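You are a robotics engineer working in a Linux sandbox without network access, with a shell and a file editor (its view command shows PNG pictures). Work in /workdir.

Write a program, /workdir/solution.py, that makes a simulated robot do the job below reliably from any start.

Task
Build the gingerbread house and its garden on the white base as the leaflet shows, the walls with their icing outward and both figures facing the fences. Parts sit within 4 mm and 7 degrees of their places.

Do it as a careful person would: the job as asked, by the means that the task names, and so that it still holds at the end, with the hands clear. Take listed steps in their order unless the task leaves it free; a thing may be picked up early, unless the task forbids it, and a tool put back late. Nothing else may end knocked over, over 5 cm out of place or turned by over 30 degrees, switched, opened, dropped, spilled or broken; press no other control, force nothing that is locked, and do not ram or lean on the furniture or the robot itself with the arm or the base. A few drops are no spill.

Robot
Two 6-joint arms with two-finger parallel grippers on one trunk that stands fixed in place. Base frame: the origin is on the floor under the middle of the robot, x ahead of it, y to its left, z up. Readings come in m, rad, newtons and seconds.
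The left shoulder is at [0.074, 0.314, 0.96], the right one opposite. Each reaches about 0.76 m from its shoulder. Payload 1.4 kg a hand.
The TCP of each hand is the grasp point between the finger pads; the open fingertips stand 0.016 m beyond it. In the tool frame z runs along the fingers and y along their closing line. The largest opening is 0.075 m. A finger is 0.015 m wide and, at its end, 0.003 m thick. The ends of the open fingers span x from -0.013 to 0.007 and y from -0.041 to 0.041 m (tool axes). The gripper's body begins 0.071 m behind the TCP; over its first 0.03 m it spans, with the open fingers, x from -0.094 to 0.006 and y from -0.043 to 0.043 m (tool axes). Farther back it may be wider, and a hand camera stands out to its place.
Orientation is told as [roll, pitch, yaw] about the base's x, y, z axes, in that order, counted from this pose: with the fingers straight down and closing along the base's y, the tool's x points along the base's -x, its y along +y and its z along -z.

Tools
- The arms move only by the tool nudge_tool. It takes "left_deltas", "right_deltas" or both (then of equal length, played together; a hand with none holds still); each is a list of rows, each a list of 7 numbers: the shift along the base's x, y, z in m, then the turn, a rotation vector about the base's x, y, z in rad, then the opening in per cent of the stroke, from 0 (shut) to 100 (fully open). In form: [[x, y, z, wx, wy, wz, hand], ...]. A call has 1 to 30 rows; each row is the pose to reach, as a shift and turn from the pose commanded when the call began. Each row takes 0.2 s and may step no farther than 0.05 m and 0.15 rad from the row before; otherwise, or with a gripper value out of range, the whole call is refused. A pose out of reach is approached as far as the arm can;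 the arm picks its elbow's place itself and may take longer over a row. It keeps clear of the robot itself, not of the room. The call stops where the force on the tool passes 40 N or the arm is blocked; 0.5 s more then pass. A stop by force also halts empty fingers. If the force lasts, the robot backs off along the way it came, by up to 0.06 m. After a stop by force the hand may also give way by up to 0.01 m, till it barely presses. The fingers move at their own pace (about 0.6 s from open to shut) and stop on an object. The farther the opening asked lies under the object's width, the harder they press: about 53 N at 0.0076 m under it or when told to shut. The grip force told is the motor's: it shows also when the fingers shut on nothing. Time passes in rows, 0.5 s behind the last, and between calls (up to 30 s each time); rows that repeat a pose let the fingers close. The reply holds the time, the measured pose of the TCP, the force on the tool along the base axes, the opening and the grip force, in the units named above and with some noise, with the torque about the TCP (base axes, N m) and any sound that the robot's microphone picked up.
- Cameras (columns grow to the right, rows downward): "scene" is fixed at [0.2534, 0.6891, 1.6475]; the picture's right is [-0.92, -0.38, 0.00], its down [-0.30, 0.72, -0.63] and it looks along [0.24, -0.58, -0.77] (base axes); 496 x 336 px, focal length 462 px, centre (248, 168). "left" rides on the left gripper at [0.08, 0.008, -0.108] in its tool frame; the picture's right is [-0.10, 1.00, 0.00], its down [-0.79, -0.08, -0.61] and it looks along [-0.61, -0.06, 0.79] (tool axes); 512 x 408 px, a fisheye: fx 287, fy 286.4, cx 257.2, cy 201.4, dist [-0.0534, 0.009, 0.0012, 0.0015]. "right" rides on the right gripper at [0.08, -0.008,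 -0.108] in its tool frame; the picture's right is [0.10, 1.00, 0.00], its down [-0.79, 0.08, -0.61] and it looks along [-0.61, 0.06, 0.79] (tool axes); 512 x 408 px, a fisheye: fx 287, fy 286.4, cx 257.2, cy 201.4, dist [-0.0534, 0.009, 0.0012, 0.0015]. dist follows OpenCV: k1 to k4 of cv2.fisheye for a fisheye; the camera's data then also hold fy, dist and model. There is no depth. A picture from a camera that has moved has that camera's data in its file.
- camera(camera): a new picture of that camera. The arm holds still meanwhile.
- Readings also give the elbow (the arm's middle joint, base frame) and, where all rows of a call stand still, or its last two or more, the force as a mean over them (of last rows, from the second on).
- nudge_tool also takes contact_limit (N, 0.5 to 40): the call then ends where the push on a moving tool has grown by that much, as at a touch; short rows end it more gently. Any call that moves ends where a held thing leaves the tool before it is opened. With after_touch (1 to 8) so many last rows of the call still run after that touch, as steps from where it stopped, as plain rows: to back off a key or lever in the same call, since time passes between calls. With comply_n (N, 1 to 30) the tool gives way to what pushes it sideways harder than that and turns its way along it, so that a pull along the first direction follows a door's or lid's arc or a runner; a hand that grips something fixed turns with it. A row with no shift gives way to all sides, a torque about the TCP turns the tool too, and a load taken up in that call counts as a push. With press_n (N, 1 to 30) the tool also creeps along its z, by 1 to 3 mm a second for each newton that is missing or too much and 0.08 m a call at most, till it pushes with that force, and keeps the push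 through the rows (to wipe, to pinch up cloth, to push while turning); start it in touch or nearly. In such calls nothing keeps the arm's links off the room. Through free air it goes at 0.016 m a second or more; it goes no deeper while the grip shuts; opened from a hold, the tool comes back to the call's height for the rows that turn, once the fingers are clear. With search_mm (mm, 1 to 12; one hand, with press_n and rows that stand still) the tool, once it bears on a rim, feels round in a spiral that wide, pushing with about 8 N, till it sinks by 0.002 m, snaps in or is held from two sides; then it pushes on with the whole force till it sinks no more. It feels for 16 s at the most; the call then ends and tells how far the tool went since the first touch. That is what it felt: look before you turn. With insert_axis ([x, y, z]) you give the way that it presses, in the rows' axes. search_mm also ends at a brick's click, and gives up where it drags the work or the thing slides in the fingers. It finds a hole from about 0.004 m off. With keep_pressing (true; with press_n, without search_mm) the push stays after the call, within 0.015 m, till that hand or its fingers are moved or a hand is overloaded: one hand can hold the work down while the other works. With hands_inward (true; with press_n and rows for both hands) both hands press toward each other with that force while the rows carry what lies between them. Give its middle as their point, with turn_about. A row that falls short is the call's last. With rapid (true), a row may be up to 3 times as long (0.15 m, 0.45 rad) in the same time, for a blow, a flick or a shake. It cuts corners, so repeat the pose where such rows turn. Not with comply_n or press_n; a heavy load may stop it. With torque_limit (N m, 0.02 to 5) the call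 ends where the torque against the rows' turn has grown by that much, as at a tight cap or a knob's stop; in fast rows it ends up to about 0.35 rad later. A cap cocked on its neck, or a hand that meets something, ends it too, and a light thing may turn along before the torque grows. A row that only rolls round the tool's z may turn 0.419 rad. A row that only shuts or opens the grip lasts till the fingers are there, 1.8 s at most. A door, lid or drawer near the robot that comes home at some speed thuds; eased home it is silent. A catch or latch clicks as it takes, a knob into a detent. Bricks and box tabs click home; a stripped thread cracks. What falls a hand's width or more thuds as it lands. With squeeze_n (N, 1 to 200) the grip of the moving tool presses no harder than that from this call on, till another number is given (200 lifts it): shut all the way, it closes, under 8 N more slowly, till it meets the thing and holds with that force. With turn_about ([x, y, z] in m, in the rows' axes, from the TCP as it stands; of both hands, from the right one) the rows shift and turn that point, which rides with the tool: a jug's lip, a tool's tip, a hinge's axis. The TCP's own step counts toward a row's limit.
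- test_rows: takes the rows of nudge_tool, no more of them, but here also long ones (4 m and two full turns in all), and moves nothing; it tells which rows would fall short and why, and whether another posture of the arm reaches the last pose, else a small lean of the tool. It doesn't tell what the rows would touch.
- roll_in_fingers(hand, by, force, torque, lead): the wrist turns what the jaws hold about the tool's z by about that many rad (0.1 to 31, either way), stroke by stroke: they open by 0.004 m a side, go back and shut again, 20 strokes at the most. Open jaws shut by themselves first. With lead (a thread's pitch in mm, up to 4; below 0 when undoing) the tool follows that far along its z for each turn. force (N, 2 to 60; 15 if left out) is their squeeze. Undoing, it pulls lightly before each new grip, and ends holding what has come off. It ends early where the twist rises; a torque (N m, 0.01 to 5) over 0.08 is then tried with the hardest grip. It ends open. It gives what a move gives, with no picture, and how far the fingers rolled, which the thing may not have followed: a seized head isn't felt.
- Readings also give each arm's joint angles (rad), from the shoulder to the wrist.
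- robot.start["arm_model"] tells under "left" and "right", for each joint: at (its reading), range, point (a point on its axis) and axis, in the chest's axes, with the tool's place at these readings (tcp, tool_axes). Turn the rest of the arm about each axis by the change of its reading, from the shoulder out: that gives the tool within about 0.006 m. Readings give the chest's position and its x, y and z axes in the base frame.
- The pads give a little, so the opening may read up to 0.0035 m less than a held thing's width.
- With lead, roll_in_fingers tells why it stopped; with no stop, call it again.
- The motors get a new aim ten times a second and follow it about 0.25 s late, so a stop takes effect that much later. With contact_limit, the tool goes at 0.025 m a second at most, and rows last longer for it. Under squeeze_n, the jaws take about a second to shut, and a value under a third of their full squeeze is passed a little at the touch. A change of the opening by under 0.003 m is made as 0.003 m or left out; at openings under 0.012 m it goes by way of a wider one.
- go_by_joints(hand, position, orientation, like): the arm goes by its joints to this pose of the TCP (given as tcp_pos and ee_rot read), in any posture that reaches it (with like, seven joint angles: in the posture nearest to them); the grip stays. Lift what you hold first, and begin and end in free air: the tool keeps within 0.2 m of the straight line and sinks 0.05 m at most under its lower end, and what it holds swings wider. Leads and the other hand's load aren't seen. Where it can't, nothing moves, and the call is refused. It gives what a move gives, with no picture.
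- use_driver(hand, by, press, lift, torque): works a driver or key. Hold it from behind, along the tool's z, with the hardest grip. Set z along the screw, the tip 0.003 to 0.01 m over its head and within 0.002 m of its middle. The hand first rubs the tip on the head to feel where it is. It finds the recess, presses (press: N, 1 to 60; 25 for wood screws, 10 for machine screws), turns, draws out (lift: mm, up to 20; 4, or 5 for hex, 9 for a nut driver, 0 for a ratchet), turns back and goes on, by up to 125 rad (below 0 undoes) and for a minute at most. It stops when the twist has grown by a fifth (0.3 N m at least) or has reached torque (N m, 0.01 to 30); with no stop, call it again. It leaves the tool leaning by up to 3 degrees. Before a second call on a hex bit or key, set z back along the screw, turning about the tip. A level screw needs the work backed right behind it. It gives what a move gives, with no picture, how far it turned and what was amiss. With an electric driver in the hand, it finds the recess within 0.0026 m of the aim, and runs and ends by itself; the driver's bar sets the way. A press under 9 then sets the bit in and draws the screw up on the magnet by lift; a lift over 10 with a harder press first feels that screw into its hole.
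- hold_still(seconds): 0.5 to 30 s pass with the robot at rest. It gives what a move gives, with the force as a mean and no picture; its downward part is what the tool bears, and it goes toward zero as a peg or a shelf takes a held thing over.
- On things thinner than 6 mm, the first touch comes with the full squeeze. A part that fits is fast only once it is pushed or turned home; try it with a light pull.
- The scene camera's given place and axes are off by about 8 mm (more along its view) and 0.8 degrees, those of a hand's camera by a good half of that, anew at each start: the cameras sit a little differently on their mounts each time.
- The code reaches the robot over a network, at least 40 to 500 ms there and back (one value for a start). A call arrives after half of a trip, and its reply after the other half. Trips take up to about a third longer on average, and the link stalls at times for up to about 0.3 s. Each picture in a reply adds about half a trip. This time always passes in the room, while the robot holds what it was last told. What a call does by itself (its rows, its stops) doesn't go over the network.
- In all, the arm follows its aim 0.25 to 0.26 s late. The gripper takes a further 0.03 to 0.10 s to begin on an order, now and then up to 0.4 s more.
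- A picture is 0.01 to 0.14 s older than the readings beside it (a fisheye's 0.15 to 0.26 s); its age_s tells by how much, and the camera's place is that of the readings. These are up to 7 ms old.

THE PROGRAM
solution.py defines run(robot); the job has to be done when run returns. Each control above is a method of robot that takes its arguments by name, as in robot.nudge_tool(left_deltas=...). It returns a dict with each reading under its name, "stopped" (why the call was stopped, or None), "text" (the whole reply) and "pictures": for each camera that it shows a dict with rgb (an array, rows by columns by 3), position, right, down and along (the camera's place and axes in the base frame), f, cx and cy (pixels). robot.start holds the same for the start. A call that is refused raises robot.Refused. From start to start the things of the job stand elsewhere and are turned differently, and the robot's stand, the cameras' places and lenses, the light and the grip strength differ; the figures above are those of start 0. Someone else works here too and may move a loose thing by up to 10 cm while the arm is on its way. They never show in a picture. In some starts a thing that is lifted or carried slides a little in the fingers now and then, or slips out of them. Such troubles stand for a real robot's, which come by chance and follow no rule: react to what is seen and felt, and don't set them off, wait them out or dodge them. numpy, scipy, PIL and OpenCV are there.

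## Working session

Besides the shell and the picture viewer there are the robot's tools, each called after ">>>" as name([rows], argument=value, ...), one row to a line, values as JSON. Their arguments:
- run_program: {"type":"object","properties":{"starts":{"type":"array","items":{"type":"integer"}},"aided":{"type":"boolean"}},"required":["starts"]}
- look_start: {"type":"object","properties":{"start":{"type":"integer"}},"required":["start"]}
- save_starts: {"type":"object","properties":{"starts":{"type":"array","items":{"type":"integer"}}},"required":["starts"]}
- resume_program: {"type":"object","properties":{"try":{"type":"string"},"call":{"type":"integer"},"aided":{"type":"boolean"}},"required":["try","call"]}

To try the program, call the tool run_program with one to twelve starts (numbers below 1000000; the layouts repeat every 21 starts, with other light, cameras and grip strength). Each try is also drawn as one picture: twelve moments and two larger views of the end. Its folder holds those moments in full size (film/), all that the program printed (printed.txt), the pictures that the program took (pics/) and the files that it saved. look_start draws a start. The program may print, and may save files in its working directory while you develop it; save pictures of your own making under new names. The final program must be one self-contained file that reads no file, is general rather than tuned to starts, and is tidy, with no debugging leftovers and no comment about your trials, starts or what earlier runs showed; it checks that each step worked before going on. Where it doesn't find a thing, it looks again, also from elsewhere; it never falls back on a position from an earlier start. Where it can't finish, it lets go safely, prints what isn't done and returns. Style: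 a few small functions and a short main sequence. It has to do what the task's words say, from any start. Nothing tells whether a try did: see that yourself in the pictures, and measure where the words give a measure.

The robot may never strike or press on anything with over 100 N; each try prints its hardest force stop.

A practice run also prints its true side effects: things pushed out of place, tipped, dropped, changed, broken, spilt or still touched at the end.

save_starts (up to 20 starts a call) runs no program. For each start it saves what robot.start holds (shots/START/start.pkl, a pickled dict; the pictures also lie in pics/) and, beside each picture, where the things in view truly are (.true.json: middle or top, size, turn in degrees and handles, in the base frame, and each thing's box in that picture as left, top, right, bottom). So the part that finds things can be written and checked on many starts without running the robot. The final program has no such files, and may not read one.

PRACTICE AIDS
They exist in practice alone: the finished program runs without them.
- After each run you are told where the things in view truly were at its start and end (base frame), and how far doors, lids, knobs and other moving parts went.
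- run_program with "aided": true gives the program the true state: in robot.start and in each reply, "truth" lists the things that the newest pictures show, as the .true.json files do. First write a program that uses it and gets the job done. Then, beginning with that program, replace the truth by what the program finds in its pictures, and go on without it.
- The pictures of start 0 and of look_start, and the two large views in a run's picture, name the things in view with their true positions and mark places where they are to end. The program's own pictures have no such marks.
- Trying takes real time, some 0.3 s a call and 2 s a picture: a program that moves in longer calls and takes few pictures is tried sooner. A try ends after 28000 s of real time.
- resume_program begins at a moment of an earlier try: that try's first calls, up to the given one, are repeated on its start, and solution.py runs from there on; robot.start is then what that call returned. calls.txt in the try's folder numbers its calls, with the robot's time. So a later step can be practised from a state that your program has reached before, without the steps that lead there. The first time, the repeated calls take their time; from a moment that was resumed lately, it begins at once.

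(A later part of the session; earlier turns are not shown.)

```bash
cd /workdir && ls src dev runs | tail -60 && wc -l src/*.py && cat src/p5_room.py
```

```text
040_start233
040_start236
040_start240
040_start241
040_start243
040_start244
040_start246
040_start247
040_start249
040_start250
041_start247
042_start252
042_start254
042_start256
042_start257
042_start261
042_start262
042_start264
042_start265
042_start267
042_start268
042_start269
042_start271
043_start273
043_start275
043_start276
043_start277
043_start278
043_start282
043_start283
043_start285
043_start286
043_start288
043_start290
043_start291
044_start294
044_start295
044_start300
044_start301
044_start302
044_start303
044_start305
044_start306
044_start307
044_start308
044_start310
044_start313

src:
p0_head.py
p1_kin.py
p2_model.py
p3_vision.py
p4_arm.py
p5_room.py
p6a_scene.py
p6b_find.py
p7_plan.py
p8_skills.py
p9_main.py
   83 src/p0_head.py
   42 src/p1_kin.py
  149 src/p2_model.py
  300 src/p3_vision.py
  193 src/p4_arm.py
   80 src/p5_room.py
  180 src/p6a_scene.py
   75 src/p6b_find.py
  168 src/p7_plan.py
  298 src/p8_skills.py
  135 src/p9_main.py
 1703 total


# ---------------------------------------------------------------- free room

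SHELF = block(box(0, 0, 350, 900), 600, 885, GREY) + block(box(-50, 0, 300, 160), 885, 1500, GREY)
SURROUNDS = block(box(200, 0, 900, 900), -40, -12, WOOD) + loft(level(box(350, 50, 306, 500), -12), level(box(400, 50, 206, 500), 330), WHITE)
LOWER_HALF = unit(np.array([p for p in itertools.product((-1, 0, 1), (-1, 0, 1), (-1, 0)) if any(p)], float)) * 0.042


class Room:
    """How high the things stand, over a grid of the base frame; also spread sideways by some margins."""
    CELL, CORNER, SIZE = 2 * MM, np.array([-0.2, -0.8]), (650, 800)
    MARGINS = np.array([0, 2, 4, 6, 10, 16, 24]) * MM

    def __init__(self, bodies, shunned=None):
        heights = np.zeros(self.SIZE, np.float32)
        if shunned is not None:
            np.maximum.at(heights, self.cells(shunned), shunned[:, 2] + 25 * MM)
            heights = self.spread(heights, 25 * MM)
        for body, face in ((body, face) for body in bodies for face in body.faces):
            normal = body.pose[:3, :3] @ face.normal
            if normal[2] > 0.05:
                loop = apply(body.pose, face.loops[0])
                mask = np.zeros(self.SIZE, np.uint8)
                cv2.fillPoly(mask, [np.round((apply(body.pose, edge)[:, 1::-1] - self.CORNER[::-1]) / self.CELL * 16).astype(np.int32)
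                                    for edge in face.loops], 1, shift=4)
                i, j = np.nonzero(mask)
                z = (normal @ loop[0] - (np.c_[i, j] * self.CELL + self.CORNER) @ normal[:2]) / normal[2]
                heights[i, j] = np.maximum(heights[i, j], np.minimum(z, loop[:, 2].max()))
        self.layers = np.stack([self.spread(heights, margin) for margin in self.MARGINS], -1)

    def spread(self, heights, margin):
        return cv2.dilate(heights, cv2.getStructuringElement(cv2.MORPH_ELLIPSE, (2 * round(margin / self.CELL) + 1,) * 2))

    def cells(self, points):
        return tuple(np.moveaxis(np.clip((points[..., :2] - self.CORNER) / self.CELL + 0.5, 0, np.subtract(self.SIZE, 1)).astype(np.int32), -1, 0))

    def height(self, points, margin=0):
        return self.layers[..., np.searchsorted(self.MARGINS, margin)][self.cells(points)]

    def clearance(self, points):
        """The least distance from each set of points to the things, up to the largest margin; negative inside them."""
        above = (points[..., 2:].astype(np.float32) - self.layers[self.cells(points)]).min(-2)
        return np.where(above[..., 0] < 0, above[..., 0], np.minimum(above, self.MARGINS).max(-1))


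def arm_points(arm, q, opening, load=()):
    """Points on the hand, the wrist and the load (given in the tool's frame) at joint angles q."""
    tool = arm.tool_at(q)
    apart = tool[..., None, :3, 1] * np.asarray(opening)[..., None, None] / 2
    wrist = (arm.spheres(q)[..., None, :] + LOWER_HALF).reshape(*q.shape[:-1], -1, 3)
    return np.concatenate([apply(tool, np.vstack([HAND_SKIN, np.reshape(load, (-1, 3))])), wrist,
                           apply(tool, FINGER_SKINS[0]) + apart, apply(tool, FINGER_SKINS[1]) - apart], -2)


def raised(arm, q, height):
    """Joint angles that hold the tool higher and a little nearer, turned about as before."""
    tool = arm.tool_at(q)
    inward = unit((shoulder(arm.side) - tool[:3, 3]) * (1, 1, 0))
    return np.clip(arm.joints(pose(height * (Z + 0.3 * inward)) @ tool)[0], JOINT_MIN + 0.04, JOINT_MAX - 0.04) if height else q


def route(arm, room, goal, load=()):
    """The lowest way by the joints to the goal that keeps well clear of the things, even if the load slides; nearer only at its ends."""
    load = np.vstack([load, load - arm.tool[2, :3] * 12 * MM]) if len(load) else load
    ends = room.clearance(arm_points(arm, np.array([arm.q, goal]), arm.opening, load))
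    best, heights = (-np.inf, None, 0), (0, 0.03, 0.07, 0.12)
    for first, last, middle in sorted(itertools.product(heights, heights, (0, 0.06, 0.14)), key=sum):
        a, b = raised(arm, arm.q, first), raised(arm, goal, last)
        path = [a, raised(arm, (a + b) / 2, middle), b, goal]
        steps = np.array([q for p, r in zip([arm.q, *path], path) for q in arm.between(p, r, 0.25)])
        gone = np.cumsum(np.linalg.norm(np.diff(arm.tool_at(np.vstack([arm.q, steps]))[:, :3, 3], axis=0), axis=1))
        wanted = np.minimum(24 * MM, np.minimum(ends[0] + 0.3 * gone, ends[1] + 0.3 * (gone[-1] - gone))) - 4 * MM
        clear = room.clearance(arm_points(arm, steps, arm.opening, load))
        if (clear >= wanted).all():
            return path
        best = max(best, (-np.sum(np.maximum(wanted - clear, 0) / (np.maximum(clear, 0) + 3 * MM)), path, clear.min()), key=lambda item: item[0])
    if best[2] < min(ends.min(), 0) - 4 * MM:
        raise Trouble(f'the {arm.name} arm has no free way')
    return best[1]
```

```bash
cd /workdir && cat src/p7_plan.py src/p6a_scene.py
```

```text
# ---------------------------------------------------------------- choosing arm, grip and stops

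LEANS = np.array([0] + [a * s for a in range(3, 34, 3) for s in (1, -1)]) * DEG
Grips = collections.namedtuple('Grips', 'tools widths costs')
Stance = collections.namedtuple('Stance', 'cost seat lean slant cage opening')
Leg = collections.namedtuple('Leg', 'cost part arm grip width source target')


def tool_on(point, yaw, tilt, pitch=0):
    """The tool's pose with the pads' middle at a point, closing at a yaw and a pitch from the x axis and tilted about that line."""
    return spot(*point, yaw) @ spin(Y, pitch * DEG) @ spin(X, tilt * DEG) @ FINGERS_DOWN @ spin(Z, np.pi / 2) @ pose(-Z * PAD)


def grips(kind, points, widths, most=80, step=10):
    """Ways to hold a part, from points with their costs, yaws (or yaws and pitches) with the part's width there, and the greatest tilt."""
    found, outline = [], outline_points(SHAPES[kind])
    for (point, cost), (line, width), tilt in itertools.product(points, widths.items(), range(-most, most + 1, step)):
        yaw, *pitch = np.atleast_1d(line)
        tool = tool_on(point, yaw, tilt, *pitch)
        x, _, z = apply(inv(tool), outline).T
        if ((z > -55 * MM) | (x > 15 * MM) & (z > -85 * MM)).all():
            found.append((tool, width * MM, cost + 0.6 * (tilt / 60) ** 2 + 0.1 * tool[2, 0] + (width - min(widths.values())) / 4))
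    return Grips(*map(np.array, zip(*found)))


BY_FACES = {0: THICK, 180: THICK}
GRIPS = {
    'gable': grips('gable', [((0, 0, 80), 0), ((0, 0, 94), 0.3), ((0, 30, 70), 0.3), ((0, -30, 70), 0.3)], BY_FACES),
    'wall': grips('wall', [((0, y, 52), abs(y) / 60) for y in (0, 16, -16, 32, -32)], BY_FACES),
    'figure': grips('figure', [((0, 0, 45), 0)], BY_FACES, 80, 5),
    'fence': grips('fence', [((0, 0, 28), 0)], BY_FACES, 80, 5),
    'forked tree': grips('forked tree', [((0, 12, 54), 0), ((0, -12, 54), 0), ((0, 0, 36), 0.3)], BY_FACES),
    'pointed tree': grips('pointed tree', [((0, y * s, z), cost) for y, z, cost in ((18, 53, 0), (21, 26, 0.5)) for s in (1, -1)], BY_FACES),
    'stick': grips('stick', [((0, 0, 52), 0)], dict.fromkeys(range(0, 360, 20), 12), 60),
    'roof': grips('roof', [((0, 0, 18.5), 0)], dict.fromkeys(range(0, 360, 15), 20), 48, 4),
    'chimney': grips('chimney', [((0, 0, 25), 0)], {0: 26, 90: 30, 180: 26, 270: 30}, 176, 4),
}
RIM_GRIPS = {
    'chimney': [grips('chimney', [((x, 0, z), 0) for x in (7, -7) for z in (11, 18)], {90: 30, 270: 30}, 178, 3),
                grips('chimney', [((x, y, 20), 0) for x in (5, -5) for y in (12, -12)], {(0, 90): 40, (0, -90): 40}, 178, 3)],
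}


def sunk(seat, lean):
    """How high above its seat a leaning plate comes to rest in the slot."""
    reach = (seat.width - THICK * MM * np.cos(lean)) / np.tan(max(abs(lean), 1e-3)) - THICK * MM / 2 * np.sin(abs(lean)) + 1 * MM
    return max(0, seat.depth - reach) if lean else 0


def cages(arm, part, seat, tools, lean):
    """For each grip, the least leaning pose within reach whose open fingers stand on both sides of the upright plate, and that opening."""
    found, openings, points = np.zeros_like(tools), np.full(len(tools), np.inf), skin(part.faces)
    for more in np.radians([20, 16, 12, 8, 4, 0]):
        pivots = pose(at(tools, Z * PAD))
        leaning = pivots @ spin(Y, lean + np.sign(lean) * more) @ inv(pivots) @ tools
        x, y, z = np.moveaxis(apply(inv(leaning), points), -1, 0)
        between = (z < 18 * MM) & (x < 10 * MM) & (x > 1.2 * z - 28 * MM)
        low, high = np.where(between, y, 1).min(1), np.where(between, y, -1).max(1)
        leaning = leaning @ pose(np.outer((low + high) / 2, Y))
        good = (arm.joints(seat.pose @ leaning)[1] > (1 * MM if more < 20 * DEG else -4 * MM)) & (high - low < STROKE - 20 * MM)
        found[good], openings[good] = leaning[good], (high - low)[good] + 18 * MM
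    return found, openings


def slants(part, seat, taking):
    """The poses, on its seat, that a part may take in the fingers: leaning in its slot, or turned by the closing jaws; each with a toll."""
    if part.name in OUTLINES and 0 < seat.depth <= GROOVE * MM:
        return [(lean, seat.above(sunk(seat, lean)) @ spin(Y, lean), (lean / (9 * DEG)) ** 2 + 0.3 * (bool(lean) + taking * (sunk(seat, lean) / MM) ** 2))
                for lean in LEANS]
    middle = pose(part.points.mean(0))
    turns = (0, 10, -10, 20, -20, 30, -30) if part.name == 'chimney' and taking else (0,)
    return [(0, middle @ spin(seat.up, turn * DEG) @ inv(middle), (turn / 12) ** 2) for turn in turns]


def stances(arm, room, part, seat, taking=False, holds=None):
    """For each of the grips (by default, for the present one) how the part is best held at this seat."""
    holds = holds or Grips(inv(arm.hold)[None], np.array([arm.opening]), np.zeros(1))
    best = [Stance(np.inf, seat, *[None] * 4)] * len(holds.tools)
    for lean, slant, toll in slants(part, seat, taking):
        turned, costs = pose(-seat.up * sunk(seat, lean)) @ slant, np.array([stance.cost for stance in best])
        q, leeway = arm.joints(seat.pose @ np.array([slant] + [place @ turned for place in seat.way])[:, None] @ holds.tools)
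        leeway[1] += 8 * MM * (len(seat.way) > 1)
        k = np.nonzero((leeway.min(0) > -4 * MM) & (costs > toll + 0.2))[0]
        if not len(k):
            continue
        cage, opening = cages(arm, part, seat, holds.tools[k], lean) if lean else (slant @ holds.tools[k], holds.widths[k] + 20 * MM + 0.035 * gap(slant, pose())[1])
        k, cage, opening = (values[opening < STROKE] for values in (k, cage, opening))
        if not len(k):
            continue
        free, spare = arm.joints(seat.pose @ np.array([cage, cage @ BACK]))
        clear = np.minimum(room.clearance(arm_points(arm, q[:, k], holds.widths[k])).min(0), room.clearance(arm_points(arm, free, opening)).min(0))
        spare = np.minimum(spare.min(0), leeway.min(0)[k])
        cost = toll + np.interp(clear / MM, (-0.1, 0, 2, 4, 6, 10), (1e3, 9.5, 4, 1.5, 0.5, 0)) + np.interp(spare / MM, (-4, -3.9, 0, 4, 12), (1e3, 16, 1.6, 0.4, 0))
        for i in np.nonzero(cost < np.minimum(costs[k], 100))[0]:
            best[k[i]] = Stance(cost[i], seat, lean, slant, cage[i], opening[i])
    return best


def free_slots(scene, room, part):
    """Seats in the empty slots of the base and the racks that the part fits into."""
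    foot, points = np.ptp(part.points[part.points[:, 2] < 1 * MM], axis=0) / MM, skin(part.faces)
    seats = [Seat(support, spot(x, y, z, yaw + 90 * (dx > dy)), depth, min(dx, dy))
             for support, slots, z, depth in ((scene.base, BASE_SLOTS, BASE_TOP - GROOVE, GROOVE), (scene.board, RACK_SLOTS, 0, RACK_TOP))
             for x, y, dx, dy in slots for yaw in (0, 180) if 0 < min(dx, dy) - foot[0] < 4 and max(dx, dy) > foot[1] + 1]
    return [seat for seat in seats if room.clearance(apply(seat.pose, points[points[:, 2] > seat.depth + 10 * MM])) > 5 * MM]


def free_places(scene, room, part):
    """Seats on roomy level places of the board and the base: for each way to rest, one before the robot and one to each side."""
    seats, points = [], skin(part.faces)
    grid = np.array(list(itertools.product(range(-140, 101, 8), range(-296, 297, 8), [0]))) * MM
    rests = [pose()] + ON_ITS_SIDES if part.name == 'chimney' else [pose()]
    for (support, z), rest, yaw in itertools.product(((scene.board, 0), (scene.base, BASE_TOP)), rests, range(0, 360, 30)):
        places = lying(part, grid + Z * z * MM, rest, yaw)
        spread, top = apply(support.pose @ places, points), support.pose[2, 3] + z * MM
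        borne = (abs(room.height(spread) - top) < 0.7 * MM).mean(-1) > (0.75 if part.name == 'roof' else 0.99)
        places = places[borne & (room.height(spread, 10 * MM).max(-1) < top + 1 * MM)]
        distances = np.linalg.norm((support.pose @ places)[:, None, :2, 3] - [(0.45, 0), (0.48, 0.3), (0.48, -0.3)], axis=-1)
        seats += [Seat(support, places[k]) for k, best in set(zip(distances.argmin(0), distances.min(0))) if best < 0.17] if len(places) else []
    return seats


def legs_by(scene, room, part, holds):
    """Gives a function that finds the cheapest leg between two seats with one of these grips, or from no seat with the present one."""
    options = functools.cache(lambda arm, seat, taking: stances(arm, room, part, seat, taking, holds))

    def leg(source, target):
        if not source:
            arm = next(arm for arm in scene.arms if arm.part is part)
            stance = stances(arm, room, part, target)[0]
            return Leg(stance.cost + 3, part, arm, inv(arm.hold), arm.opening, None, stance)
        legs = []
        for arm in scene.arms:
            taken = options(arm, source, True)
            given = options(arm, target, False) if min(stance.cost for stance in taken) < np.inf else taken
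            costs = holds.costs + [a.cost + b.cost + 3 for a, b in zip(taken, given)] + scene.luck.uniform(0, min(part.mishaps, 2), len(taken))
            k = costs.argmin()
            legs.append(Leg(costs[k], part, arm, holds.tools[k], holds.widths[k], taken[k], given[k]))
        return cheapest(legs)

    return leg


def plan(scene, part, goals):
    """The first leg of the cheapest way to bring a part to one of the goals, setting it down on the way to change the grip if that pays.

    Where there is no such way, any leg will do that takes the part by its rim to a free place.
    """
    room = scene.room(part)
    leg = legs_by(scene, room, part, GRIPS[part.name])
    best = cheapest(leg(part.seat, goal) for goal in goals)
    best = best._replace(cost=best.cost + 4 * part.mishaps * (not part.seat))
    for stops, toll in ((free_slots, 0), (free_places, 8 * (part.name in OUTLINES))):
        for stop in stops(scene, room, part) if best.cost > 7 + toll else ():
            first = leg(part.seat, stop)
            if first.cost + toll + 3 < best.cost:
                best = cheapest([best, first._replace(cost=first.cost + toll + cheapest(leg(stop, goal) for goal in goals).cost)])
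    if best.cost == np.inf and part.seat:
        stops = free_places(scene, room, part)
        for leg in (legs_by(scene, room, part, holds) for holds in RIM_GRIPS.get(part.name, ())):
            best = cheapest([best] + [leg(part.seat, stop) for stop in stops])
    return best


def cheapest(legs):
    return min(legs, key=lambda leg: leg.cost)


# ---------------------------------------------------------------- what is known of the kit, and looking at it

BOARD_HEIGHT = 0.752
BACK, NOWHERE = pose(-Z * 45 * MM), pose(-Z)


class Seat:
    """A place for a part: a pose on a support, the depth and width of its slot, and the poses by which the part comes there."""

    def __init__(self, support, place, depth=0, width=0, way=(), catches=()):
        self.support, self.place, self.depth, self.width = support, place, depth * MM, width * MM
        self.catches, self.up = [height * MM for height in (depth, *catches) if height], place[2, :3]
        self.way = list(way) or [self.above(self.depth + 28 * MM)]

    def above(self, height):
        return pose(self.up * height)

    @property
    def pose(self):
        return self.support.pose @ self.place


def spot(x, y, z=0, yaw=0):
    return pose(np.array([x, y, z]) * MM, Z * yaw * DEG)


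class Scene:
    """The two arms, and where the board, the base and the parts are thought to be."""

    def __init__(self, robot):
        self.arms = [Arm(robot, 'left'), Arm(robot, 'right')]
        kit = pose((0.54, 0, BOARD_HEIGHT))
        self.board, self.base = Body('board', BOARD, kit), Body('base', BASE, kit)
        self.parts = [Body(kind, SHAPES[kind], kit @ spot(x, y)) for kind, x, y in RACKED]
        for part, (kind, x, y) in zip(self.parts, RACKED):
            part.seat = Seat(self.board, spot(x, y), 16 if kind == 'stick' else RACK_TOP, 10)
        self.parts += [Body(kind, SHAPES[kind], NOWHERE) for kind in ('roof', 'roof', 'chimney')]
        self.luck = np.random.default_rng(0)

    def on(self, support):
        return [support] + [part for part in self.parts if part.seat and part.seat.support is support]

    def other(self, arm):
        return self.arms[arm is self.arms[0]]

    def table(self):
        return Body('table', TABLE, self.board.pose)

    def room(self, *but, shunned=None):
        things = [self.board, self.base, Body('', SURROUNDS, self.board.pose), Body('', SHELF, pose())] + [part for part in self.parts if part.seat]
        return Room([thing for thing in things if thing not in but], shunned)

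    def travel(self, arm, goal, opening=None):
        """Takes an arm through free air to joint angles."""
        other = self.other(arm)
        room = self.room(shunned=arm_points(other, other.q, other.opening, other.load()))
        arm.follow(route(arm, room, goal, arm.load()), (0.3, 0.5, 0.5, 0.3) if arm.part else (0.5, 0.8, 0.8, 0.5), opening=opening)

    def ready(self, arm, tool, opening):
        """Brings the open hand to just before a grip. First the fingers shut once in free air, which sets their count."""
        self.park(self.other(arm))
        rises = np.array([raised(arm, arm.q, height) for height in (0, 0.03, 0.07, 0.12)])
        k = np.argmax(np.minimum(self.room().clearance(arm_points(arm, rises, 0)), 10 * MM))
        if k:
            self.travel(arm, rises[k])
        arm.jaws(0)
        arm.jaws(opening)
        self.travel(arm, arm.nearest(tool @ BACK))
        arm.pin()

    def park(self, arm):
        if abs(arm.parked - arm.q).max() > 0.1:
            self.travel(arm, arm.parked)

    def look(self, *arms, reaches=(14, 4), slid=1):
        """Takes pictures and places them by the board and the base; the arms' calibrations learn from that."""
        views, freedoms = [arm.view() for arm in arms], []
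        for arm, view in zip(arms, views):
            riders = view.masks + [arm.part] * bool(arm.part)
            if arm.part:
                arm.part.pose = arm.tool @ arm.hold
            freedoms += [arm.freedom(view, riders), loose([view] + riders, view.pose, 0.7, 0.15)]
        for arm, view in zip(arms, views):
            view.masks = view.masks + self.other(arm).hand() + self.other(arm).limb()
        freedoms.append(loose(self.on(self.base), self.base.pose, (slid, slid, 0), (0, 0, 0.3 * slid)))
        found, agree = fit(views, [self.board, self.base], self.parts, freedoms, reaches)  #F found, _ = fit(views, [self.board, self.base], self.parts, freedoms, reaches)
        for arm, view, (unknowns, cover) in zip(arms, views, found[::2]):
            arm.learn(view, unknowns, cover)
        note('look %s %s' % (agree[self.base], agree[self.board]))
        return views

    def refine(self, views, part, freedom, reaches=(10, 4)):
        """Fits a part to placed views; gives the share of its edges that agree."""
        good, total = fit(views, [self.board, self.base] + self.parts + [self.table()], [], [freedom], reaches)[1][part]
        return good / (total + 10)

    def find_kit(self):
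        """Finds the board in the pictures of both hands, and starts their calibration."""
        for x, y, pitch in ((0.3, 0.19, 0), (0.42, 0.19, -20), (0.3, 0.33, -10), (0.36, 0.16, 10)):
            views, matches = [], []
            for arm in self.arms:
                arm.follow([inverse(pose((x, y * arm.side, 0.99), Y * pitch * DEG) @ FINGERS_DOWN, arm.side)[0]])
                arm.errors, arm.doubt = np.zeros(len(arm.DOUBT)), np.diag(arm.DOUBT)
                views.append(arm.view())
            grid, kit = floor_plan(np.array([0.54, 0, BOARD_HEIGHT]), 0.55, 5 * MM), self.on(self.board) + [self.base]
            rests = spin(Z, np.arange(-16, 17, 4) * DEG)
            scans = scan([Chart(view, []) for view in views], BOARD + BASE, rests, grid)
            place = leaders((area, pose(point) @ rest) for rest, areas in zip(rests, scans) for area, point in peaks(areas, grid, 1))[0][1]
            for body in kit:
                body.pose = place @ body.seat.place if body.seat else place
            for arm, view, doubt in zip(self.arms, views, (1, 0)):
                freedoms = [arm.freedom(view, view.masks), loose([view] + view.masks, view.pose, 1.5, 0.3),
                            loose(kit, place, np.array([15, 15, 0]) * doubt + 0.01, np.array([0, 0, 2]) * doubt)]
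                found, agree = fit([view], [self.board, self.base] + self.parts, [], freedoms, (44, 22, 10, 4))
                arm.learn(view, *found[0])
                matches.append(agree[self.base])
            if all(good > 0.6 * total + 20 for good, total in matches):
                return
        raise Trouble('the kit was not found')

    def vantages(self, arm, target, distances, room, dip=0.6):
        """Joint angles from which the arm's camera looks down at the target, well clear of the things."""
        tools = pose(turn=self.luck.uniform(-0.8, 0.8, (2500, 3)) * (1, 1, 0)) @ spin(Z, self.luck.uniform(-2.4, 2.4, 2500)) @ FINGERS_DOWN
        cameras = tools @ arm.mount
        rays = unit(cameras[:, :3, 2] - 0.3 * cameras[:, :3, 1])
        tools[:, :3, 3] = target - self.luck.uniform(*distances, (2500, 1)) * rays - cameras[:, :3, 3]
        q, leeway = arm.joints(tools)
        q = q[(leeway > 8 * MM) & (q[:, 1] > -0.55) & (rays[:, 2] < -dip) & (tools[:, 2, 3] > BOARD_HEIGHT + 0.09)][:300]
        return q[room.clearance(arm_points(arm, q, arm.opening)) > 20 * MM] if len(q) else q

    def inspect(self, place, part=None):
        """Pictures of a place from two sides, taken by the nearer arm; the first is from above, or where the part that is there shows best."""
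        arm, views = self.arms[int(place[1] < 0)], []
        self.park(self.other(arm))
        for far, dip in ((0.27, 0.65), (0.34, 0.45), (0.5, 0.3)):
            q = self.vantages(arm, place, (far - 0.09, far), self.room(), min(dip, 0.4) if part else dip)
            if len(q) > 10:
                break
        else:
            return views
        eyes = arm.camera_at(q)[:, :3, 3]
        sides = unit(eyes - place)
        first = self.clearest(eyes, part) if part else np.argmax(sides[:, 2] - 0.1 * abs(q - arm.q).max(1))
        for k in first, np.argmax(np.linalg.norm(sides - sides[first], axis=1) - 0.15 * abs(q - q[first]).max(1)):
            self.travel(arm, q[k], 40 * MM)
            views += self.look(arm)
        return views

    def watch(self, arm, part, tools):
        """Sends the other arm to a new place from which it sees most of a part on its way through these tool poses; gives the arms that can look."""
        other, there = self.other(arm), Body(part.name, part.faces, tools[-1] @ arm.hold)
        room = self.room(shunned=np.vstack(arm_points(arm, arm.joints(np.array(tools + [tools[-1] @ BACK]))[0], 30 * MM, arm.load())))
        q = self.vantages(other, there.middle + (tools[0] - tools[-1])[:3, 3] / 3, (0.22, 0.42), room, 0.35)
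        if not len(q):
            return [arm]
        eyes = other.camera_at(q)[:, :3, 3]
        away = np.linalg.norm(eyes - other.camera_at(other.q)[:3, 3], axis=1)
        fresh = away >= min(0.1, np.median(away))
        self.travel(other, q[fresh][self.clearest(eyes[fresh], there, arm.hand(tools[-1]))])
        return [arm, other]

    def clearest(self, eyes, part, more=()):
        """Which of the eyes sees most of a part."""
        facing = abs(unit(eyes - part.middle) @ part.pose[:3, 2 if part.name == 'roof' else 0]) * (part.name not in ('chimney', 'stick'))
        promise = (0.2 + facing) / np.linalg.norm(eyes - part.middle, axis=1) * self.luck.uniform(0.7, 1, len(eyes))
        things = [part, *more] + [other for other in self.parts if other.seat and other is not part]
        return max(np.argsort(-promise)[:30], key=lambda k: showing(things, eyes[k], part.middle) * np.linalg.norm(eyes[k] - part.middle) ** 0.5)

    def calibrate(self, arm):
        """Looks at the kit from the postures that teach most about the arm's errors."""
        for x, y in ((-40, 60), (-20, 130), (0, 20), (-60, 100)):
            q = self.vantages(arm, at(self.board.pose, np.array([x, y * arm.side, 20]) * MM), (0.24, 0.26), self.room())
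            if len(q):
                tried = arm.errors + arm.doubt.T[:, None] * 1e-3
                moves = inv(arm.camera_at(q)) @ arm.camera_at(q, tried)
                unsure = np.sqrt(((moves[..., :3, 3] * 3) ** 2).sum((0, 2)) + ((moves[..., :3, :3] - np.eye(3)) ** 2).sum((0, 2, 3)) / 2)
                self.travel(arm, q[np.argmax(unsure / (4 + abs(q - arm.q).max(1)))])
                self.look(arm, reaches=(30, 10, 4))
```

```bash
cd /workdir && cat src/p8_skills.py
```

```text
# ---------------------------------------------------------------- picking up and putting down

HOVER = 5 * MM
NUDGES = [(0, 0), (0, 0), (2, 0), (-2, 0), (0, 2), (0, -2)]


def sway(part, seat, scale=1, rise=0.7):
    """How a part may have moved where it rests."""
    if seat.depth:
        return loose([part], part.pose, np.array([1, 1.5, rise]) * scale, np.array([rise / 1.5, 3, 0.6]) * scale)
    return loose([part], pose(part.middle), np.array([2, 2, 0.15 if part.name == 'chimney' else 1]) * scale, np.array([1, 1, 2]) * scale)


def check_hold(scene, arms, play=1):
    """Looks at the kit and at how the part sits in the first arm's hand, and tells how well that fits.

    Where it fits worse than before, the part may have slid or swung; that is believed only on a clearly better fit.
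    """
    arm, part, views = arms[0], arms[0].part, scene.look(*arms)
    pads, expected = arm.tool @ pose(Z * PAD), part.pose
    down, play = unit(pads[:3, 1] * pads[2, 1] - Z) * MM, 0.2 if part.name == 'chimney' else play
    # A held roof shows a little narrower along the grip's line.
    squashed = np.eye(4) - 0.006 * arm.squeeze * (part.name == 'roof') * np.pad(np.outer(arm.hold[1, :3], arm.hold[1, :3]), (0, 1))

    def fitted(start, scale, reaches):
        freedoms = [loose([part], pads, np.array([2, 0.7, 2]) * scale, np.array([0.6, 3, 0.6]) * scale)[part], np.r_[1.5 * down, 0, 0, 0]]
        if part.name == 'roof':
            freedoms.append(loose([part], start, 0, Z * 2 * scale)[part])
        part.pose = start @ squashed
        return scene.refine(views, part, {part: np.column_stack(freedoms)}, reaches), part.pose @ np.linalg.inv(squashed)

    share, place = fitted(expected, play, (10, 4))
    tag = '%.2f' % share  #D
    if share < max(0.45, arm.share - 0.12):
        other = leaders([fitted(expected, 4, (36, 14, 4))] + [fitted(pose(down * slide) @ expected, play, (16, 8, 4)) for slide in (-7, 7, 14, 21)])[0]
        if max(share, other[0]) < 0.3 and part.name in OUTLINES:
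            swung = [pads @ spin(Y, angle * DEG) @ inv(pads) @ expected for angle in range(-90, 91, 12) if abs(angle) > 10]
            other = leaders([other] + [found for found in (fitted(start, 2.5, (20, 10, 4)) for start in swung) if found[0] > 0.58])[0]
        tag += ' %.2f' % other[0]  #D
        if other[0] > max(0.45, share + 0.19):
            share, place = leaders([other, fitted(other[1], 1, (10, 4))])[0]
    part.pose = place if share > 0.3 else expected
    arm.hold, arm.share = inv(arm.tool) @ part.pose, share
    note('hold %s %.1f N' % (tag, arm.squeeze), arm.grip0 @ arm.hold, arm.part)
    return share


def close_in(arm, cage):
    """Brings the open fingers along their length to a pose."""
    arm.glide([cage @ BACK, cage @ pose(-Z * 12 * MM)], 0.3)
    for slack in (2, 2, 2.5, 3, 4, 5, 6):
        arm.approach(cage @ pose(-Z * 12 * MM), cage)
        note('cage', inv(cage) @ arm.tool)
        if gap(arm.tool @ pose(Z * PAD), cage @ pose(Z * PAD))[0] < slack * MM:
            return


def pick(scene, leg):
    """Looks at the part once more, takes it with the leg's grip and lifts it out."""
    part, arm, stance, seat = leg.part, leg.arm, leg.source, leg.part.seat
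    scene.ready(arm, seat.pose @ stance.cage, stance.opening)
    share = scene.refine(scene.look(arm), part, sway(part, seat))
    note('rest %.2f' % share, inv(seat.pose) @ part.pose, part)
    if share < 0.3 / (1 + part.mishaps) and not seat.depth:
        raise Lost(part)
    part.pose = part.pose if share > 0.25 else seat.pose
    close_in(arm, part.pose @ stance.cage)
    if stance.lean:
        arm.glide([seat.pose @ stance.slant @ leg.grip], 0.15)
    if not arm.pinch(leg.width):
        arm.jaws(stance.opening)
        arm.glide([part.pose @ stance.cage, part.pose @ stance.cage @ BACK], 0.2)
        raise Lost(part)
    off = inv((seat.pose if stance.lean else part.pose) @ stance.slant @ leg.grip) @ arm.tool
    arm.hold = inv(leg.grip @ pose(off[:3, 3] * (1, 0, 1), rotvec(off) * Y))
    arm.part, arm.share, part.seat = part, 1, None
    arm.grip0 = leg.grip  #D
    arm.glide([seat.pose @ place @ inv(seat.pose) @ arm.tool for place in seat.way[::-1]], 0.25 if len(seat.way) == 1 else 0.12)
    note('lifted %.1f mm %.1f N' % (arm.opening / MM, arm.squeeze))


class Fitting:
    """Putting the part in an arm's hand on a seat, with the other arm watching."""

    def __init__(self, scene, arm, stance):
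        self.scene, self.arm, self.part, self.stance, self.seat = scene, arm, arm.part, stance, stance.seat
        self.limit, self.misses, self.line = stance.cost + 6, 0, None
        self.way_out = [self.tool(place) for place in self.seat.way[::-1]]
        scene.park(scene.other(arm))
        scene.travel(arm, arm.nearest(self.way_out[-1]))
        arm.pin()
        for _ in range(3):
            self.arms = scene.watch(arm, self.part, [self.tool(place) for place in self.seat.way + [pose(), self.seat.above(min(self.seat.depth, 0.04))]])
            if check_hold(scene, self.arms) > 0.42:
                break

    def feasible(self):
        """Chooses the stance anew for the way the part now sits in the fingers; tells whether there is one."""
        stance = stances(self.arm, self.scene.room(), self.part, self.seat)[0]
        say('  stance %.1f > %.1f lean %s' % (self.stance.cost, stance.cost, stance.lean and round(stance.lean / DEG)))
        if stance.cost < self.limit:
            self.stance, self.rest = stance, sunk(self.seat, stance.lean)
        return stance.cost < self.limit

    def tool(self, place):
        return self.seat.pose @ place @ spin(Y, self.stance.lean) @ inv(self.arm.hold)

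    def place(self):
        return inv(self.seat.pose) @ self.arm.tool @ self.arm.hold @ spin(Y, -self.stance.lean)

    def offsets(self, aim=pose()):
        ends = self.part.foot if self.seat.depth else self.part.points
        return apply(self.place(), ends) - apply(aim, ends)

    def check(self, play):
        """Looks at the part in the hand. A wall hardly shows its ends between the gables, but there they centre it."""
        check_hold(self.scene, self.arms, play)
        if len(self.seat.way) > 1 and abs(self.offsets()[:, 0]).max() < 4 * MM:
            shift = -self.seat.pose[:3, 1] * at(self.place(), Z * 32 * MM)[1]
            self.arm.hold = inv(self.arm.tool) @ pose(shift) @ self.arm.tool @ self.arm.hold

    def lower(self, height, *strokes):
        """Brings the part straight to a height over its seat, and there makes strokes of so many mm along the seat's x and y."""
        start = pose(Z * ((self.arm.tool - self.line)[2, 3] + height - (self.offsets() @ self.seat.up).mean())) @ self.line
        self.arm.glide([start] + [pose(self.seat.pose[:3, :2] @ stroke * MM) @ start for stroke in strokes], 0.08)

    def in_line(self, aim, slack):
        if self.seat.depth:
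            return (abs(self.offsets(aim)).max(0)[:2] < np.array([1.3, 1.7]) * MM * slack).all()
        return np.linalg.norm(self.offsets(aim), axis=1).max() < 2.2 * MM * slack

    def hover(self, attempt):
        """Comes to just over the seat, after misses a little to one side; tells whether the part is seen to be in line."""
        way, aim = self.seat.way, spot(*NUDGES[self.misses % len(NUDGES)]) @ self.seat.above(self.seat.depth + HOVER)
        if len(way) > 1:
            self.arm.glide([self.tool(place) for place in (way[:0:-1] if attempt else way[:1])], 0.2)
            self.arm.approach(self.tool(pose(Z * 15 * MM) @ way[1]), self.tool(way[1]))
            self.arm.glide([self.tool(place) for place in way[2:] + [aim]], 0.12)
        else:
            for higher in (HOVER * (not attempt), 0, 0, 0):
                self.arm.approach(self.tool(way[0]), self.tool(self.seat.above(higher) @ aim))
                if not higher and self.in_line(aim, 1):
                    break
        self.check(1 if len(way) > 1 or self.misses else 0.5)
        note('hover', self.place())
        self.line = self.arm.tool
        return self.in_line(aim, 1 + attempt / 6)

    def past(self, catch):
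        x, _, z = self.offsets().T
        return z.max() < catch - 4.5 * MM or z.max() < self.rest + 2 * MM and abs(x.mean()) < 1.8 * MM

    def sink(self, catch):
        """Lowers the part past a height where it may catch. Stirred under a light push, its foot finds the way in."""
        deep = max(self.rest - 3 * MM, catch - 8 * MM)
        if abs(self.stance.lean) > 8 * DEG:
            self.lower(catch - 3 * MM, (10 * np.sign(self.stance.lean), 0), (0, 0))
        self.lower(deep)
        for radius in (5, -9):
            note('stir', self.place())
            if not self.past(catch):
                self.lower(deep, *disc(0, 0, radius, 8)[::np.sign(radius)], (0, 0))
        self.check(1)
        if not self.past(catch) and self.offsets()[:, 2].mean() < catch - 2.5 * MM:
            note('deeper', self.place())
            self.lower(deep - 2 * MM)
            self.check(1)
        note('down', self.place())
        self.misses += not self.past(catch)
        return self.past(catch)

    def release(self):
        """Lets go; the open fingers push a leaning plate upright, so that it slides home."""
        self.lower(self.rest - 0.5 * MM * (not self.seat.depth))
        for _ in range(3 * (not self.seat.depth)):
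            along = self.offsets()[:, 0].mean()
            if abs(along) > 1.2 * MM:
                note('again', self.place())
                self.line = pose(-0.8 * along * self.seat.pose[:3, 0]) @ self.line
                self.lower(HOVER)
                self.lower(-0.5 * MM)
        note('home', self.place())
        self.arm.let_go(self.stance.opening)
        self.part.seat, self.part.pose = self.seat, self.seat.pose
        if self.stance.lean:
            self.arm.glide([self.seat.pose @ self.stance.cage], 0.12)
            self.arm.jaws(self.stance.opening - 12 * MM)
            self.arm.jaws(self.stance.opening)
        self.arm.glide([self.arm.tool @ BACK], 0.3)


def misfit(part, seat):
    """How far a part lies from a seat, as a share of what is allowed; it can't lie deeper, and it may lean by the slot's play."""
    point = at(part.pose, Z * seat.depth) if seat.depth else part.middle
    shift = point - at(seat.pose @ inv(part.pose), point)
    return max(np.linalg.norm(np.maximum(shift, (-1, -1, 0))) / (4 * MM), gap(part.pose, seat.pose)[1] / (7 * DEG))


def verify(scene, part, views, limit=0.7):
    """Checks that a part sits on its seat, in doubt from two more sides; if it doesn't, its seat becomes the place where it is."""
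    seat = part.seat
    for scale, reaches in ((1.5, (10, 4)), (4, (24, 10, 4))):
        part.pose = seat.pose
        share = scene.refine(views or scene.inspect(part.middle, part), part, sway(part, seat, scale, 2), reaches)
        note('placed %.2f off %.2f' % (share, misfit(part, seat)), inv(seat.pose) @ part.pose, part)
        if share > 0.35 and misfit(part, seat) < limit:
            return
        views = None
    if share < 0.35:
        raise Lost(part)
    place = seat.place if seat.depth else inv(seat.support.pose) @ part.pose
    part.seat = Seat(seat.support, place, seat.depth / MM, seat.width / MM, seat.way if seat.depth else ())


def put(scene, arm, stance):
    """Puts the part in the arm's hand on the stance's seat, lets go and checks that it sits there."""
    fitting = Fitting(scene, arm, stance)
    part, seat = fitting.part, fitting.seat
    if not fitting.feasible():
        raise Trouble(f'the {part.name} has shifted in the fingers')
    for attempt in itertools.takewhile(lambda attempt: not attempt or fitting.feasible(), range(10)):
        if fitting.hover(attempt) and all(map(fitting.sink, seat.catches)):
            fitting.release()
            return verify(scene, part, scene.look(*fitting.arms))
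    arm.glide(fitting.way_out, 0.12)
    raise Trouble(f'the {part.name} does not go into its place')


def haul(arm, way, distance):
    """Draws what the hand grips along a way, step by step, till it has come far enough or jams; tells how far it came."""
    start, pulled, most = arm.tool, 0, 60 * MM
    for _ in range(16):
        # The arm gives under the load, so the readings tell of 5 mm more than the load has come.
        gone = (arm.tool - start)[:3, 3] @ way - 5 * MM
        note('pull %.1f %.1f %s' % (gone / MM, pulled / MM, arm.reply[arm.name + '_wrist_force']), inv(start) @ arm.tool)
        if gone > distance - 1.5 * MM or pulled - gone > most:
            break
        most = min(most, pulled - gone + 7 * MM) if gone > 10 * MM else most
        pulled += min(0.8 * (distance - gone), 12 * MM)
        arm.send(arm.joints(blend(arm.tool_at(arm.aim - arm.droop), pose(way * pulled) @ start, np.linspace(0.2, 1, 5)))[0] + arm.droop)
    return max(gone, 0)


def pull_base(scene, distance):
    """Draws the base nearer by the ledge between a fence's slot and its edge."""
    base, room, inward = scene.base, scene.room(scene.base), -scene.board.pose[:3, 0]
    holds = np.array([tool_on((-105.5, y, BASE_TOP), yaw, tilt) for y in (30, -30) for yaw in (0, 180) for tilt in range(-20, 21, 5)])
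    options, opening = [], 28 * MM
    for arm in scene.arms:
        q, leeway = arm.joints(np.array([base.pose @ holds, base.pose @ holds @ BACK, pose(inward * distance) @ base.pose @ holds]))
        clear = room.clearance(arm_points(arm, q, 21 * MM)).min(0)
        options += [(min(a, 20 * MM) + min(b, 6 * MM) - 0.1 * (1 + hold[2, 2]), arm, hold) for a, b, hold in zip(leeway.min(0), clear, holds) if min(a, b) > 0]
    if not options:
        raise Trouble('the base is out of reach')
    _, arm, hold = leaders(options)[0]
    scene.ready(arm, base.pose @ hold, opening)
    for shift in (0, 0, 2.5, -2.5, 0):
        scene.look(arm)
        close_in(arm, base.pose @ spot(shift, 0, 13) @ hold)
        arm.glide([pose(-Z * 14 * MM) @ arm.tool], 0.08)
        note('ledge', inv(base.pose @ hold) @ arm.tool)
        if (arm.tool - base.pose @ hold)[2, 3] < 3 * MM:
            break
    if arm.pinch(14 * MM):
        base.pose = pose(inward * haul(arm, inward, distance)) @ base.pose
    arm.send([arm.q + arm.droop])
    arm.let_go(21 * MM)
    arm.glide([arm.tool @ BACK], 0.2)
    scene.look(arm, reaches=(40, 14, 4), slid=6)
    scene.look(arm)
    note('base', inv(scene.board.pose) @ base.pose)


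def rake(scene, part):
    """Draws a part that lies out of reach nearer, with the shut fingers hooked over its top."""
    arm, room, others = scene.arms[int(part.middle[1] < 0)], scene.room(), scene.room(part)
    points, inward = apply(part.pose, skin(part.faces)), unit((shoulder(arm.side) - part.middle) * (1, 1, 0))
    ways = [at(spin(Z, turn * DEG), inward) for turn in (0, 15, -15, 30, -30)]
    way = min(ways, key=lambda way: (others.height(points + way * 40 * MM, 4 * MM) > BOARD_HEIGHT + 5 * MM).sum())
    top, heading = points[points[:, 2] > points[:, 2].max() - 4 * MM].mean(0), np.degrees(np.arctan2(way[1], way[0]))
    for tilt, behind, yaw in itertools.product(range(30, 66, 2), np.arange(20, 49, 2) * MM, (0, 180)):
        start = pose(top - way * behind - Z * 10 * MM, np.cross(Z, way) * tilt * DEG) @ tool_on((0, 0, 7), heading + yaw, 0)
        path = [pose(Z * 14 * MM) @ start, start, pose(way * 60 * MM) @ start]
        q, leeway = arm.joints(np.array(path))
        hands = arm_points(arm, q, 0)
        if leeway.min() > -1 * MM and room.clearance(hands[1]) > -1.5 * MM and others.clearance(hands[2]) > 2 * MM:
            break
    else:
        raise Trouble(f'the {part.name} is out of reach')
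    say('rake', tilt, behind / MM, yaw, way, q[1] * 10, leeway / MM)
    scene.ready(arm, path[0], 0)
    scene.look(arm)
    close_in(arm, path[0])
    arm.glide(path + [pose(Z * 30 * MM) @ path[-1]], 0.12)
    part.pose = pose(way * 40 * MM) @ part.pose
    find(scene, part)
```

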